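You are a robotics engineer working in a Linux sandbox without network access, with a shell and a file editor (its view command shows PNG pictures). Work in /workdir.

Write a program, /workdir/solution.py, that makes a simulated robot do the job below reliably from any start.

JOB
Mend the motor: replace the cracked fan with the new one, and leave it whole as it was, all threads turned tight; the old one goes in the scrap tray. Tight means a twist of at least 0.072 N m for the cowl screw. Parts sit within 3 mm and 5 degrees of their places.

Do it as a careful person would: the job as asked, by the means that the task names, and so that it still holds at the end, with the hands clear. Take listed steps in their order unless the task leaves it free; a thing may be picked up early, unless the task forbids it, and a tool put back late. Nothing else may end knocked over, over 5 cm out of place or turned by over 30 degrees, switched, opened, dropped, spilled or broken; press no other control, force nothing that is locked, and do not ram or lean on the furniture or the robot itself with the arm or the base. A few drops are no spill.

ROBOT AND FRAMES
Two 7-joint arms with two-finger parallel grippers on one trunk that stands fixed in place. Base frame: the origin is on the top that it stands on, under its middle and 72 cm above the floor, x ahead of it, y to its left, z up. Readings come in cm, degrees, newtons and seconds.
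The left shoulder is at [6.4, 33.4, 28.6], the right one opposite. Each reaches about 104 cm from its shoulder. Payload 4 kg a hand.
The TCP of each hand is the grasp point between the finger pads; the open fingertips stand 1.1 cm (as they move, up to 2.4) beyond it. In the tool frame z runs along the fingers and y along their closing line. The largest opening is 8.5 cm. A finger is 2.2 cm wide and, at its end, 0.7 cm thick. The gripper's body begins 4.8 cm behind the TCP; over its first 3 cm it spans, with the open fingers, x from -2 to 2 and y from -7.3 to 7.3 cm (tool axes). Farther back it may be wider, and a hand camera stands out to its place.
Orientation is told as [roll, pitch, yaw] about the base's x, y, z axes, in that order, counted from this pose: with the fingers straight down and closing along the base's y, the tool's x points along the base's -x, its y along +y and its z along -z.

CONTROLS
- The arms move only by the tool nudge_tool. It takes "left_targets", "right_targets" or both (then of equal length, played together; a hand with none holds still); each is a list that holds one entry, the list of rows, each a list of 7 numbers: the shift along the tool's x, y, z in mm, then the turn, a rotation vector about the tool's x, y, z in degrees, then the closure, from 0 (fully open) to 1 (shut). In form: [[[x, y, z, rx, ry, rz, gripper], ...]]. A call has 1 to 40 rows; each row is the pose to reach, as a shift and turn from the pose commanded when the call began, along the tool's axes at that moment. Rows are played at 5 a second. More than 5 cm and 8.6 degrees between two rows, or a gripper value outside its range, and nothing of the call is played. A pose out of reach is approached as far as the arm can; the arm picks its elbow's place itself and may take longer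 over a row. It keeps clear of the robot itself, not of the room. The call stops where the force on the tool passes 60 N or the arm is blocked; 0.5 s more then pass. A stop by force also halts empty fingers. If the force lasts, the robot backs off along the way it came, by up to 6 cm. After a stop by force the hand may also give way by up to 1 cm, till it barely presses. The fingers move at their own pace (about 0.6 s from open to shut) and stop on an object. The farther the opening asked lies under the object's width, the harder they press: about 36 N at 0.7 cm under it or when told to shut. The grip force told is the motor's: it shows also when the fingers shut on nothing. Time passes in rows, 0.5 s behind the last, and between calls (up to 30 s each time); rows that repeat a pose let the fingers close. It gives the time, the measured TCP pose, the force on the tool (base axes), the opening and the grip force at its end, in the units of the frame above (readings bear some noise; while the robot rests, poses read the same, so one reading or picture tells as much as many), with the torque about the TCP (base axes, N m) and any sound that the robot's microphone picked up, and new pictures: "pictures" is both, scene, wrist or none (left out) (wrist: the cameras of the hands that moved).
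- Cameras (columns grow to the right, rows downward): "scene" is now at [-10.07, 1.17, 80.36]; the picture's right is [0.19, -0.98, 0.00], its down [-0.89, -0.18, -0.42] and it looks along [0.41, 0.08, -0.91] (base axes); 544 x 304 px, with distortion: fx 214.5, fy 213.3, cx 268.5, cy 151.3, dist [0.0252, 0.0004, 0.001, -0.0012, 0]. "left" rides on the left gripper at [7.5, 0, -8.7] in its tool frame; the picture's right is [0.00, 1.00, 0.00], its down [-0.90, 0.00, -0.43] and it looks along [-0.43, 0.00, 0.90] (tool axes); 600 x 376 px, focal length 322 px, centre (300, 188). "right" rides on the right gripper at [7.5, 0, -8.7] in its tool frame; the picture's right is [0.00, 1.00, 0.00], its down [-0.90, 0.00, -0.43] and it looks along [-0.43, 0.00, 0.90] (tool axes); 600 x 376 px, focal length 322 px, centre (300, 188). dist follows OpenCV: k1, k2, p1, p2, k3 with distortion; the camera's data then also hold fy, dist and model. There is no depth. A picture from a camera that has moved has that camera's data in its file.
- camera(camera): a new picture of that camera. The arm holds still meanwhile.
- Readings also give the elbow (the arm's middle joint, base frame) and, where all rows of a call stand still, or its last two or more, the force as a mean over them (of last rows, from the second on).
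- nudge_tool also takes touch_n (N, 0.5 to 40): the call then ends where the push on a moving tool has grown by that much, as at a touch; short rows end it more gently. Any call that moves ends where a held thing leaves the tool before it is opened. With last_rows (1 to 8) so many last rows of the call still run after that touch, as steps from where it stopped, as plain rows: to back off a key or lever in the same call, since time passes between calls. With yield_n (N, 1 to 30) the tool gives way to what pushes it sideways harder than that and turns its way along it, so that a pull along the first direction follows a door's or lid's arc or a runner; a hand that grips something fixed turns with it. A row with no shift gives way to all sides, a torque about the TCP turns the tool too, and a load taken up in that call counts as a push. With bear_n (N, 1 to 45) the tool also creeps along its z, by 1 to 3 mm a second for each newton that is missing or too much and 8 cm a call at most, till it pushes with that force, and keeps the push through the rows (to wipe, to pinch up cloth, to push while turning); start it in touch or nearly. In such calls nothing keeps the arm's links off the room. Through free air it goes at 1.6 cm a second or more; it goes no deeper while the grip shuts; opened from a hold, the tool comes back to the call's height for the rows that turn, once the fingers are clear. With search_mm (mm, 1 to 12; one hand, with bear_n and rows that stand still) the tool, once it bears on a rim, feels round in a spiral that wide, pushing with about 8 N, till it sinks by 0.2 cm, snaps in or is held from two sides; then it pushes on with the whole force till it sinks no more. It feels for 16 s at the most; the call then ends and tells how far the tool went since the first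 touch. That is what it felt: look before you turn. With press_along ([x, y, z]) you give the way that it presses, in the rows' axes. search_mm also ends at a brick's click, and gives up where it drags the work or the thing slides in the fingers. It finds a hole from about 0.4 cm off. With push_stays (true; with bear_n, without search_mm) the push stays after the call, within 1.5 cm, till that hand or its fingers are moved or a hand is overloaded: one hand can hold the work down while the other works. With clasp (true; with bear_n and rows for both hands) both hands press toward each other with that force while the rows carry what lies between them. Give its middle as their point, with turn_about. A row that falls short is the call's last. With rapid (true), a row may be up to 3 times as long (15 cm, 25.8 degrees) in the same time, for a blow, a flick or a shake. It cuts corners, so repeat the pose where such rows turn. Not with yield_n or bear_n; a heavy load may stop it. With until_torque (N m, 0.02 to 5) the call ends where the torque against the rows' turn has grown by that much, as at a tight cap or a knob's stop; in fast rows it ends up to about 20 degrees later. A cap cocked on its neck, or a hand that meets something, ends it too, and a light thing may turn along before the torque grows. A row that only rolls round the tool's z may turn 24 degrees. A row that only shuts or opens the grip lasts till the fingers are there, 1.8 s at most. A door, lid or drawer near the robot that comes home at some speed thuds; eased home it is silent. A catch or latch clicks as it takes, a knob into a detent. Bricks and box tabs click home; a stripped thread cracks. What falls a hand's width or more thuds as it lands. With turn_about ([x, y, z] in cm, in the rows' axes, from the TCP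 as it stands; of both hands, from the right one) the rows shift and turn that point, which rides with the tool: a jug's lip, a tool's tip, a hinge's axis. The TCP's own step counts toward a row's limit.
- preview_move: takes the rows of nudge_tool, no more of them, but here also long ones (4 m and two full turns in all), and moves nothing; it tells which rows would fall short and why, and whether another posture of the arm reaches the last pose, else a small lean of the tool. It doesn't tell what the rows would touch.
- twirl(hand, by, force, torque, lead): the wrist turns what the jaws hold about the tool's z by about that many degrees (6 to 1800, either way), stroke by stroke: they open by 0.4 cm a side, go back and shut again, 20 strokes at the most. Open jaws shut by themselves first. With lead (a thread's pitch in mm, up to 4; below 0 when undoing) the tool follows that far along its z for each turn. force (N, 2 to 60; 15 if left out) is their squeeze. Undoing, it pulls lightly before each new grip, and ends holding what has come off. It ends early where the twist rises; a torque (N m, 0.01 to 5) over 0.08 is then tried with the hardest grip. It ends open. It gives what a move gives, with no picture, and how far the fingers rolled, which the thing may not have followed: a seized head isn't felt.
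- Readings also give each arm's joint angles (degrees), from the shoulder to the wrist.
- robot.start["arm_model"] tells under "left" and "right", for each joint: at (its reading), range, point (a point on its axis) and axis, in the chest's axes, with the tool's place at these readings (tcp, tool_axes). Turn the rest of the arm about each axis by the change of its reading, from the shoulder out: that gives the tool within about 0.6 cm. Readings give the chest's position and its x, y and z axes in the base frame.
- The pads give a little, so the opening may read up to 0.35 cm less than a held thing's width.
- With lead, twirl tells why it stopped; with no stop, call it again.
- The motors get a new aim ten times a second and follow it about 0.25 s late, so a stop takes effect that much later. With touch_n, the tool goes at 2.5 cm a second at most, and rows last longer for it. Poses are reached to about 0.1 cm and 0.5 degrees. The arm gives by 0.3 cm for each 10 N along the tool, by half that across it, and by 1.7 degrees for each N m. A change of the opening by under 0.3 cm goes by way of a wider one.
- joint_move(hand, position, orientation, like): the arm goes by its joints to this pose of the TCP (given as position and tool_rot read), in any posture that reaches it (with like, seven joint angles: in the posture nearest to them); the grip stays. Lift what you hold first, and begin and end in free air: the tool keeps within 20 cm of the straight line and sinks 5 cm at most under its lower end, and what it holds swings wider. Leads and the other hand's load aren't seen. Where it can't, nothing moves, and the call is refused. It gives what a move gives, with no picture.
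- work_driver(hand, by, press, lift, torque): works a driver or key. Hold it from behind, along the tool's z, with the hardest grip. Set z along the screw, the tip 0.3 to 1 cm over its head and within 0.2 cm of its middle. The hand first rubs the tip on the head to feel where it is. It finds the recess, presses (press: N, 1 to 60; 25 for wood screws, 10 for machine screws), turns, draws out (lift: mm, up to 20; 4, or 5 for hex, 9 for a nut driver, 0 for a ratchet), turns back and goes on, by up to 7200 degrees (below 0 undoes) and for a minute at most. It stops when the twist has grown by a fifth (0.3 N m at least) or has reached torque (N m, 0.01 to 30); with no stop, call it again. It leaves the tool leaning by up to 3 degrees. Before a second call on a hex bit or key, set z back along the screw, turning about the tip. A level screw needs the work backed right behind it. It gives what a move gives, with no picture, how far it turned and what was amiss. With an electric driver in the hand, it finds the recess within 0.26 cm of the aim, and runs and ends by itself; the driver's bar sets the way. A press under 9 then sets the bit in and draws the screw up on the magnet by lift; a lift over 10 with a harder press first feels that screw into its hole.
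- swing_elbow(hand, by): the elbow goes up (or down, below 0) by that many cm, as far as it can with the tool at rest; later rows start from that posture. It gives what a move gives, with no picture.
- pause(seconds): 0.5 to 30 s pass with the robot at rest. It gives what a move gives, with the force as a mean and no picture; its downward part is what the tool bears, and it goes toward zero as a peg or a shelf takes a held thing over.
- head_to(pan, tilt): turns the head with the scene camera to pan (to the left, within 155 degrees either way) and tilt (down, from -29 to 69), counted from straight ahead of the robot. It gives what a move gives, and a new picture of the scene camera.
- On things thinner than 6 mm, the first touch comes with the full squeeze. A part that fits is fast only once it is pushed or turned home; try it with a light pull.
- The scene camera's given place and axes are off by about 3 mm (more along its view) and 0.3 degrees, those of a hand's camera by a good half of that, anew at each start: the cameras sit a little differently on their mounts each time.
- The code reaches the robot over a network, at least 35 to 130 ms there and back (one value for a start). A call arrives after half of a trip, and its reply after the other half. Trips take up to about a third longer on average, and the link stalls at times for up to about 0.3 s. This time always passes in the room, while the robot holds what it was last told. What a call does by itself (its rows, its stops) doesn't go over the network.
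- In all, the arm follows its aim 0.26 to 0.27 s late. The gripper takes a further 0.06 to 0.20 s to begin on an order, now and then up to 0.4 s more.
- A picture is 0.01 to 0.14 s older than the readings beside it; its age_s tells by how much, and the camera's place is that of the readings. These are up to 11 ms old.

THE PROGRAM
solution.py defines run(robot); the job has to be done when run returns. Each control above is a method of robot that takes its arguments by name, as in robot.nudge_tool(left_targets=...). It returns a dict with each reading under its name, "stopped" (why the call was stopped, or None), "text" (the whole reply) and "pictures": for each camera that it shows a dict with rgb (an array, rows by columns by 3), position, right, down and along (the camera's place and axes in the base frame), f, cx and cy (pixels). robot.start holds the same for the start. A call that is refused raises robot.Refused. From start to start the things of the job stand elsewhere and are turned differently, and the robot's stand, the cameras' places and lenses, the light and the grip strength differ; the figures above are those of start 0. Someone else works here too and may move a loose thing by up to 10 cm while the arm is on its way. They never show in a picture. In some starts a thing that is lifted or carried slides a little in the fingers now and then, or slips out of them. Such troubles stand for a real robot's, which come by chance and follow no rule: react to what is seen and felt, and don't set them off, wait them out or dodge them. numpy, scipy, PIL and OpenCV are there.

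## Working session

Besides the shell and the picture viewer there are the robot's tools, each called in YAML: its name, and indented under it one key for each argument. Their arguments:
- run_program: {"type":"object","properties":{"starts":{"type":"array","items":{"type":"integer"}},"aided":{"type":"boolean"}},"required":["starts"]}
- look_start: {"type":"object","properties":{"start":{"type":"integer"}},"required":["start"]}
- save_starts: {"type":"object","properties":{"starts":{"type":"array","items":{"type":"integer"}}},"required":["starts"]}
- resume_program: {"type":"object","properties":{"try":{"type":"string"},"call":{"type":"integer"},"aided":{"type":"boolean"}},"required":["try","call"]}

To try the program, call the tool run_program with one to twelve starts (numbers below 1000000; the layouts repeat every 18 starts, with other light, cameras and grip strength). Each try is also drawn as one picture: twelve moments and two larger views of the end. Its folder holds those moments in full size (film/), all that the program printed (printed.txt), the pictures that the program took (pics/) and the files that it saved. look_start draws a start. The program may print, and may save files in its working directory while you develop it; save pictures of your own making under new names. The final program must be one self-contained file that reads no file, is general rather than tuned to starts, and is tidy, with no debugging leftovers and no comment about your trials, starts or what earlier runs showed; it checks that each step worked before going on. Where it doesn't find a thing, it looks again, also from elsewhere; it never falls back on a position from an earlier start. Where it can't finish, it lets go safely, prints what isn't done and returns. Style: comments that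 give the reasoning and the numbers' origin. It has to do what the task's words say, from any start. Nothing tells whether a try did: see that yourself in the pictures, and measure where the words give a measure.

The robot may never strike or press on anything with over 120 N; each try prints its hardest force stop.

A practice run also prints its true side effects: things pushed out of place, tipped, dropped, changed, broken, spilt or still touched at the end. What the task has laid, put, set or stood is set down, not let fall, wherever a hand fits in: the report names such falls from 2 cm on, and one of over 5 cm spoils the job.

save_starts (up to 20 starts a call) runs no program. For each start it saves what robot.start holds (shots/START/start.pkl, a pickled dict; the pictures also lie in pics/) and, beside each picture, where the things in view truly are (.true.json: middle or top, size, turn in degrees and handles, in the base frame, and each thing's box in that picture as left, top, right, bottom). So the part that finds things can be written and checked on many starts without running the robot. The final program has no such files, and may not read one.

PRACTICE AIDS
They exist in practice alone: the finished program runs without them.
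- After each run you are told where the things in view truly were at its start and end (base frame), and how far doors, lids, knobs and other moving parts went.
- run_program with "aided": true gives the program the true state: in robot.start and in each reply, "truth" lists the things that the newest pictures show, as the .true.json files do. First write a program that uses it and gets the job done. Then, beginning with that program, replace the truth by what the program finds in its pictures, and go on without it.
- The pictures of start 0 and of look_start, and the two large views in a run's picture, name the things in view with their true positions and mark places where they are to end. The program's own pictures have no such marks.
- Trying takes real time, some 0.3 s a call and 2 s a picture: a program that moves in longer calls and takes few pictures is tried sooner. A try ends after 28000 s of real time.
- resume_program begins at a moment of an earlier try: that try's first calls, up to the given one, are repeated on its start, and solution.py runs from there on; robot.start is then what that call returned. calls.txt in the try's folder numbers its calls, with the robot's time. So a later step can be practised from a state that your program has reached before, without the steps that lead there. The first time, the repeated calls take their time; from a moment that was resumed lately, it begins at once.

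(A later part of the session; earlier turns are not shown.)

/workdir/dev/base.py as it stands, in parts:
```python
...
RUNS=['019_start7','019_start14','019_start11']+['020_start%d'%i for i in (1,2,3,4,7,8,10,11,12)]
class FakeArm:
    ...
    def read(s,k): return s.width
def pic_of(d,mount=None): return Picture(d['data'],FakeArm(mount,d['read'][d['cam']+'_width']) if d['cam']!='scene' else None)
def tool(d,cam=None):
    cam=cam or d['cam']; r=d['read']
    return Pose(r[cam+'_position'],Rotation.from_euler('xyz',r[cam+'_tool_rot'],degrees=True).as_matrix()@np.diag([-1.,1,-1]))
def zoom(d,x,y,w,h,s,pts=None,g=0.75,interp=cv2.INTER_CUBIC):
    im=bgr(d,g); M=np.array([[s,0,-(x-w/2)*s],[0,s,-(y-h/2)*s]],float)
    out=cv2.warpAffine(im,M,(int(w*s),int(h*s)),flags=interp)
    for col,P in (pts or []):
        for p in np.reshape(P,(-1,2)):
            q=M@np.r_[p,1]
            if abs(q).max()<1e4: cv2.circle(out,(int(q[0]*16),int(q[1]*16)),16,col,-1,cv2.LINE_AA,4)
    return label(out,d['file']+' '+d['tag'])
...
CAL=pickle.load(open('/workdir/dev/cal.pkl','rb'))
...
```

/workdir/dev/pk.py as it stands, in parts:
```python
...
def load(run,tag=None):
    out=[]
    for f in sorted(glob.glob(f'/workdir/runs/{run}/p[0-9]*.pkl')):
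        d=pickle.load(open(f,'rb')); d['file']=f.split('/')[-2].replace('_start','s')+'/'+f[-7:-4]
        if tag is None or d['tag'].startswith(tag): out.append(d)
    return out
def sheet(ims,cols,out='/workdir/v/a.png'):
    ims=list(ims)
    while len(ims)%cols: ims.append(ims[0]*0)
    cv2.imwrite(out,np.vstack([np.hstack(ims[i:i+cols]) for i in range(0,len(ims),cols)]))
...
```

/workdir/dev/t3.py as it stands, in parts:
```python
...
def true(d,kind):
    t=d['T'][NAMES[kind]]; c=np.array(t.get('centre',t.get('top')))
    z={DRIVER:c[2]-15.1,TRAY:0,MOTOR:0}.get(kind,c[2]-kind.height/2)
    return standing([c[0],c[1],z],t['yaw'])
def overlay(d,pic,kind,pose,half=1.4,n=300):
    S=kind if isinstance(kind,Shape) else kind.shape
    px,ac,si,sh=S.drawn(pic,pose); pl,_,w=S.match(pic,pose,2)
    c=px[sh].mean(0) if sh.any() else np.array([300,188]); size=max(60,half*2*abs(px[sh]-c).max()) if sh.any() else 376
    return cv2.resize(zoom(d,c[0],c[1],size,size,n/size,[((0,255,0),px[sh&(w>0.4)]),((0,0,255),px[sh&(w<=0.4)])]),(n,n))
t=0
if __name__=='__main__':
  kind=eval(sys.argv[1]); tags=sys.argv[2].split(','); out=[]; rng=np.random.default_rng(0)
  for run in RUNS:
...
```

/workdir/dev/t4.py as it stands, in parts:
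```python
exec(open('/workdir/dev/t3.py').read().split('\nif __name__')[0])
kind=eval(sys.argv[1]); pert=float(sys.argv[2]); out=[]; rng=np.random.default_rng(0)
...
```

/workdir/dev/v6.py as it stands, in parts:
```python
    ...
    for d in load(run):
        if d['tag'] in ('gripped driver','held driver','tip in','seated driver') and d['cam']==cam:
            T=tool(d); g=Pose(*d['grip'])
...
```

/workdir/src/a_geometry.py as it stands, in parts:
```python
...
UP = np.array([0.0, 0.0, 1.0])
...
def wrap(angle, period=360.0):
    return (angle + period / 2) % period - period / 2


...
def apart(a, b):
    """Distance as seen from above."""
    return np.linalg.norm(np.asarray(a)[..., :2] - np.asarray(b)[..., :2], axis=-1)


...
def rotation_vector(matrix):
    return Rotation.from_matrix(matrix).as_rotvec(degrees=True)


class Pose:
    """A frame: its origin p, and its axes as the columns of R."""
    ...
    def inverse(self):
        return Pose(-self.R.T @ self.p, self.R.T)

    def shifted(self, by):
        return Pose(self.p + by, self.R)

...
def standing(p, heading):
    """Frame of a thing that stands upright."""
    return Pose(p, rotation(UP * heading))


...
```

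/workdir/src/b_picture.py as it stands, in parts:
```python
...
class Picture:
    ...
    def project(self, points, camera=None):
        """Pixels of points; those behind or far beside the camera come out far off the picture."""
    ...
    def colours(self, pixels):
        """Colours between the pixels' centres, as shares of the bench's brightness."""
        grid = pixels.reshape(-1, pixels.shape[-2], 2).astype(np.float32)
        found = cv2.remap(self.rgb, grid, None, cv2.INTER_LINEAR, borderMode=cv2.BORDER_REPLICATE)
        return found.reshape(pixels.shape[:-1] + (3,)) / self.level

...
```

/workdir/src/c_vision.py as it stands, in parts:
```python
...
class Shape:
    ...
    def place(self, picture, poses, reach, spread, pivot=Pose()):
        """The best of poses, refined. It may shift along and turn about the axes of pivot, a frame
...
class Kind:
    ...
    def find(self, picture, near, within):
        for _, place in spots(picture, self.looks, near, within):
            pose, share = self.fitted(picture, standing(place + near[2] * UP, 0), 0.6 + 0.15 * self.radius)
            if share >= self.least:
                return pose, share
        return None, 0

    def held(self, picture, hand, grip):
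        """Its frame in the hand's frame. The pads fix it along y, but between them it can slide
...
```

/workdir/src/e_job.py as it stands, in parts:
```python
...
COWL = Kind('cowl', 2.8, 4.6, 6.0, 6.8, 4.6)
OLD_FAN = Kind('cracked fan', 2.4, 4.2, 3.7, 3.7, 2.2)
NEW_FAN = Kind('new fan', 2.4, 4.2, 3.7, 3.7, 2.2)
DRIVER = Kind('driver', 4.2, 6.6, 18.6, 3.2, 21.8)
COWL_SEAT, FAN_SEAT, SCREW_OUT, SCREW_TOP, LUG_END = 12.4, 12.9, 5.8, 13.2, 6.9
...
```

```bash
cd /workdir && cat > dev/t5.py <<'E'
exec(open('/workdir/dev/t3.py').read().split('\nif __name__')[0])
out=[]
for run in RUNS:
    cam,mount,p,h=CAL[run]; M=standing(p,h); line=run[:3]+'s'+run[9:].ljust(2); ds=load(run)
    for d in ds:
        pic=pic_of(d,mount if d['cam']==cam else None) if d['cam']!='scene' else None; n=int(d['file'][-3:])
        for kind in (COWL,NEW_FAN,OLD_FAN):
            if d['tag'] in ('gripped '+kind.name,'seated '+kind.name) and sys.argv[1]=='g':
                T=tool(d); g=Pose(*d['grip']); r,share=kind.held(pic,T,g)
                line+=' | %s %s %.2f %.1f s%.2f'%(n,kind.name[:2],np.linalg.norm(r.p-g.p),np.linalg.norm(rotation_vector(r.R@g.R.T)),share)
            if sys.argv[1]=='m' and (d['tag'] in ('left '+kind.name,'near '+kind.name) or d['tag']=='end' and kind is COWL):
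                T=true(d,kind)
                if T.p[2]>5:
                    T=M.shifted(UP*(COWL_SEAT if kind is COWL else FAN_SEAT))
                    r,share=kind.shape.place(pic,[T],5,(.3,.3,.3,2,2,5),Pose(UP*2)); e=T.inverse()@r
                    line+=' | %s %s %.2f %5.2f %.1f %4.1f s%.2f'%(n,kind.name[:2],np.linalg.norm(e.p[:2]),e.p[2],np.linalg.norm(e.lean),wrap(e.heading,180),share)
                elif kind is OLD_FAN:
                    r,share=kind.find(pic,T.p,6); line+=' | tray %s s%.2f'%('NONE' if r is None else '%.2f'%apart(r.p,T.p),share)
                    if r is None: out.append(overlay(d,pic,kind,T))
        if sys.argv[1]=='h' and d['tag']=='held driver' and n in (13,18,49,56):
            r,share=HOLE.place(pic,[standing(M([27,7.1,0]),0)],20,(1,1,0,0,0,0)); g,s2=DRIVER.held(pic,tool(d),Pose(*d['grip']))
            line+=' | %s %s s%.2f'%(n,M.inverse()(r.p)[:2].round(2),share)
        if sys.argv[1]=='b' and d['tag']=='held driver' and n in (13,16,51,53):
            g,s2=DRIVER.held(pic,tool(d),Pose(*d['grip'])); P=tool(d)@g
            for side in (1,-1):
                pts=np.array([[x,side*y,z] for x in (0,) for y in (2.8,3.0) for z in (9.8,10.1,10.4)]); px=pic.project(P(pts))
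                c=np.median(pic.colours(px[None])[0],0)*pic.level+4; line+=' %s(%5.2f %5.2f)'%('|' if side==1 else '',np.log(c[0]/c[1]),np.log(c[2]/c[1]))
                if run in RUNS[3:5]: out.append(zoom(d,*px.mean(0),50,50,6,[((255,0,255),px)]))
    print(line)
if out: sheet(out[:18],6)
E
for m in g m h b; do python3 dev/t5.py $m; done
```

```text
019s7 
019s14 | 23 co 0.09 0.4 s0.74 | 28 cr 0.12 0.2 s0.62 | 34 ne 0.15 0.7 s0.85 | 37 ne 0.14 0.6 s0.84 | 41 co 0.08 0.9 s0.66 | 44 co 0.03 0.4 s0.64
019s11
020s1  | 23 co 0.10 0.2 s0.71 | 28 cr 0.18 0.5 s0.59 | 34 ne 0.11 0.9 s0.84 | 37 ne 0.14 1.0 s0.78 | 41 co 0.07 0.1 s0.64 | 44 co 0.12 0.2 s0.64
020s2  | 23 co 0.03 1.1 s0.71 | 28 cr 0.14 0.5 s0.68 | 34 ne 0.07 0.3 s0.82 | 37 ne 0.06 1.0 s0.79 | 41 co 0.03 1.3 s0.76 | 44 co 0.04 1.0 s0.59
020s3  | 23 co 0.06 0.6 s0.80 | 28 cr 0.16 0.7 s0.66 | 34 ne 0.09 0.3 s0.86 | 37 ne 0.17 1.8 s0.88 | 41 co 0.08 1.3 s0.72 | 44 co 0.06 0.8 s0.55
020s4  | 23 co 0.06 0.5 s0.77
020s7  | 23 co 0.05 1.3 s0.74 | 28 cr 0.13 0.9 s0.46 | 34 ne 0.06 0.4 s0.83 | 37 ne 0.07 0.4 s0.80 | 41 co 0.04 0.3 s0.73
020s8  | 23 co 0.04 1.0 s0.68 | 28 cr 0.18 0.6 s0.56 | 34 ne 0.09 0.7 s0.82 | 37 ne 0.06 0.5 s0.75 | 41 co 0.08 1.5 s0.72 | 44 co 0.10 0.7 s0.59
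020s10
020s11 | 23 co 0.04 1.2 s0.70 | 28 cr 0.12 1.0 s0.63 | 34 ne 0.08 0.8 s0.75 | 37 ne 0.18 1.6 s0.78 | 41 co 0.15 1.2 s0.78 | 44 co 0.09 1.5 s0.62
020s12 | 23 co 0.05 0.9 s0.65 | 28 cr 0.06 0.3 s0.62 | 34 ne 0.10 0.3 s0.80 | 37 ne 0.10 0.6 s0.87 | 41 co 0.03 1.1 s0.75 | 44 co 0.05 0.5 s0.57
019s7 
019s14 | 22 co 0.08  0.04 0.9 -0.0 s0.79 | 27 cr 0.03  0.07 0.2 -0.2 s0.79 | tray 0.05 s0.60 | 38 ne 0.07  0.06 0.2  0.2 s0.97 | 45 co 0.08 -0.01 0.3 -0.1 s0.66 | 59 co 0.11 -0.09 1.2  0.1 s0.67
019s11
020s1  | 22 co 0.06  0.06 0.9  0.0 s0.76 | 27 cr 0.07  0.08 0.5 -0.1 s0.83 | tray 0.05 s0.52 | 38 ne 0.04  0.05 0.7  0.4 s0.89 | 45 co 0.06  0.04 0.6 -0.4 s0.67 | 59 co 0.13 -0.03 1.0 -1.2 s0.64
020s2  | 22 co 0.04 -0.00 1.0  0.3 s0.72 | 27 cr 0.07  0.10 0.1 -0.0 s0.90 | tray 0.04 s0.60 | 38 ne 0.09  0.11 0.5 -0.2 s0.90 | 45 co 0.08 -0.02 0.9  0.5 s0.63
020s3  | 22 co 0.06  0.09 0.7  0.1 s0.76 | 27 cr 0.00  0.06 0.3 -0.0 s0.90 | tray 0.01 s0.48 | 38 ne 0.07  0.03 0.2 -0.2 s0.97 | 45 co 0.08  0.11 0.4  0.6 s0.65
020s4  | 22 co 0.03 -0.01 1.0 -0.0 s0.80
020s7  | 22 co 0.02  0.04 1.0 -0.2 s0.69 | 27 cr 0.04  0.05 0.2 -0.0 s0.71 | tray 0.11 s0.45 | 38 ne 0.08  0.03 0.3 -0.1 s0.96
020s8  | 22 co 0.05  0.04 0.9 -0.1 s0.71 | 27 cr 0.17 -0.01 0.1  0.2 s0.80 | tray 0.13 s0.44 | 38 ne 0.03  0.02 0.1  0.2 s0.97 | 45 co 0.05  0.04 1.2  0.8 s0.62 | 59 co 0.03  0.08 1.0  0.5 s0.60
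020s10
020s11 | 22 co 0.05  0.02 1.4  0.2 s0.73 | 27 cr 0.03  0.07 0.4 -0.1 s0.87 | tray 0.05 s0.53 | 38 ne 0.07 -0.00 1.2  0.4 s0.86 | 45 co 0.12 -0.00 1.7  1.1 s0.62 | 59 co 0.15 -0.05 1.8  0.5 s0.63
020s12 | 22 co 0.07 -0.01 1.1  0.1 s0.73 | 27 cr 0.05  0.02 0.4 -0.1 s0.85 | tray 0.08 s0.53 | 38 ne 0.07  0.04 0.1 -0.5 s0.97 | 45 co 0.01 -0.01 0.7  0.3 s0.58 | 59 co 0.14 -0.06 1.8 -0.3 s0.62
019s7  | 13 [26.94  7.05] s1.00 | 18 [26.96  7.  ] s0.67
019s14 | 13 [26.96  6.92] s1.00 | 18 [26.93  6.97] s0.88 | 49 [26.96  6.99] s1.00 | 56 [26.93  7.  ] s1.00
019s11 | 13 [26.97  6.92] s1.00 | 18 [26.97  6.9 ] s0.96
020s1  | 13 [26.94  6.95] s1.00 | 18 [26.93  6.94] s0.67 | 49 [26.98  6.93] s1.00 | 56 [26.99  6.93] s0.79
020s2  | 13 [26.97  7.01] s1.00 | 18 [26.97  6.99] s0.83
020s3  | 13 [26.98  6.89] s0.96 | 18 [27.    6.86] s0.71 | 49 [27.01  6.86] s1.00
020s4  | 13 [26.99  7.01] s1.00 | 18 [26.92  7.02] s0.88
020s7  | 13 [26.99  7.01] s1.00 | 18 [26.97  7.  ] s0.83
020s8  | 13 [26.94  7.05] s0.92 | 18 [26.95  7.05] s0.67 | 49 [26.91  7.08] s0.92 | 56 [26.97  7.03] s0.75
020s10 | 13 [27.02  6.97] s0.92 | 18 [26.99  7.04] s0.62
020s11 | 13 [26.98  6.94] s1.00 | 18 [26.96  6.95] s0.79 | 49 [26.97  6.94] s1.00 | 56 [26.97  6.95] s0.83
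020s12 | 13 [26.93  7.03] s1.00 | 18 [26.91  7.04] s0.75 | 49 [27.  7.] s1.00 | 56 [27.02  7.  ] s0.83
019s7  |(-0.81 -0.51) (-0.30 -0.21) |(-0.92 -0.61) (-0.39 -0.27)
019s14 |(-0.83 -0.48) (-0.27 -0.12) |(-0.80 -0.49) (-0.01  0.04) |( 0.45 -0.32) ( 1.04  0.02) |( 0.34 -0.14) ( 1.06  0.14)
019s11 |(-0.81 -0.46) (-0.30 -0.15) |(-0.76 -0.41) ( 0.10 -0.01)
020s1  |(-0.90 -0.29) (-0.35 -0.09) |(-0.82 -0.28) (-0.09  0.07) |( 0.35 -0.18) ( 1.00  0.03) |( 0.22 -0.04) ( 1.06  0.03)
020s2  |(-0.75 -0.37) (-0.31 -0.16) |(-0.93 -0.51) (-0.00 -0.02)
020s3  |(-0.94 -0.51) (-0.29 -0.16) |(-0.84 -0.53) (-0.03  0.00) |( 0.45 -0.37) ( 1.10 -0.07)
020s4  |(-0.79 -0.41) (-0.30 -0.18) |(-0.76 -0.43) ( 0.01  0.01)
020s7  |(-0.80 -0.50) (-0.30 -0.21) |(-0.88 -0.59) (-0.38 -0.27)
020s8  |(-0.90 -0.53) (-0.29 -0.11) |(-0.96 -0.59) (-0.41 -0.15) |( 0.46 -0.27) ( 0.92  0.18) |(-0.31 -0.14) ( 0.97  0.18)
020s10 |(-1.07 -0.62) (-0.43 -0.11) |(-0.94 -0.59) (-0.37 -0.11)
020s11 |(-0.79 -0.39) (-0.30 -0.15) |(-0.74 -0.34) ( 0.01  0.01) |( 0.43 -0.19) ( 1.04  0.08) |(-0.38 -0.02) ( 1.13  0.02)
020s12 |(-0.82 -0.50) (-0.23 -0.18) |(-0.63 -0.42) ( 0.15 -0.06) |( 0.30 -0.13) ( 0.76 -0.03) |( 0.03  0.05) ( 0.93  0.04)
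```

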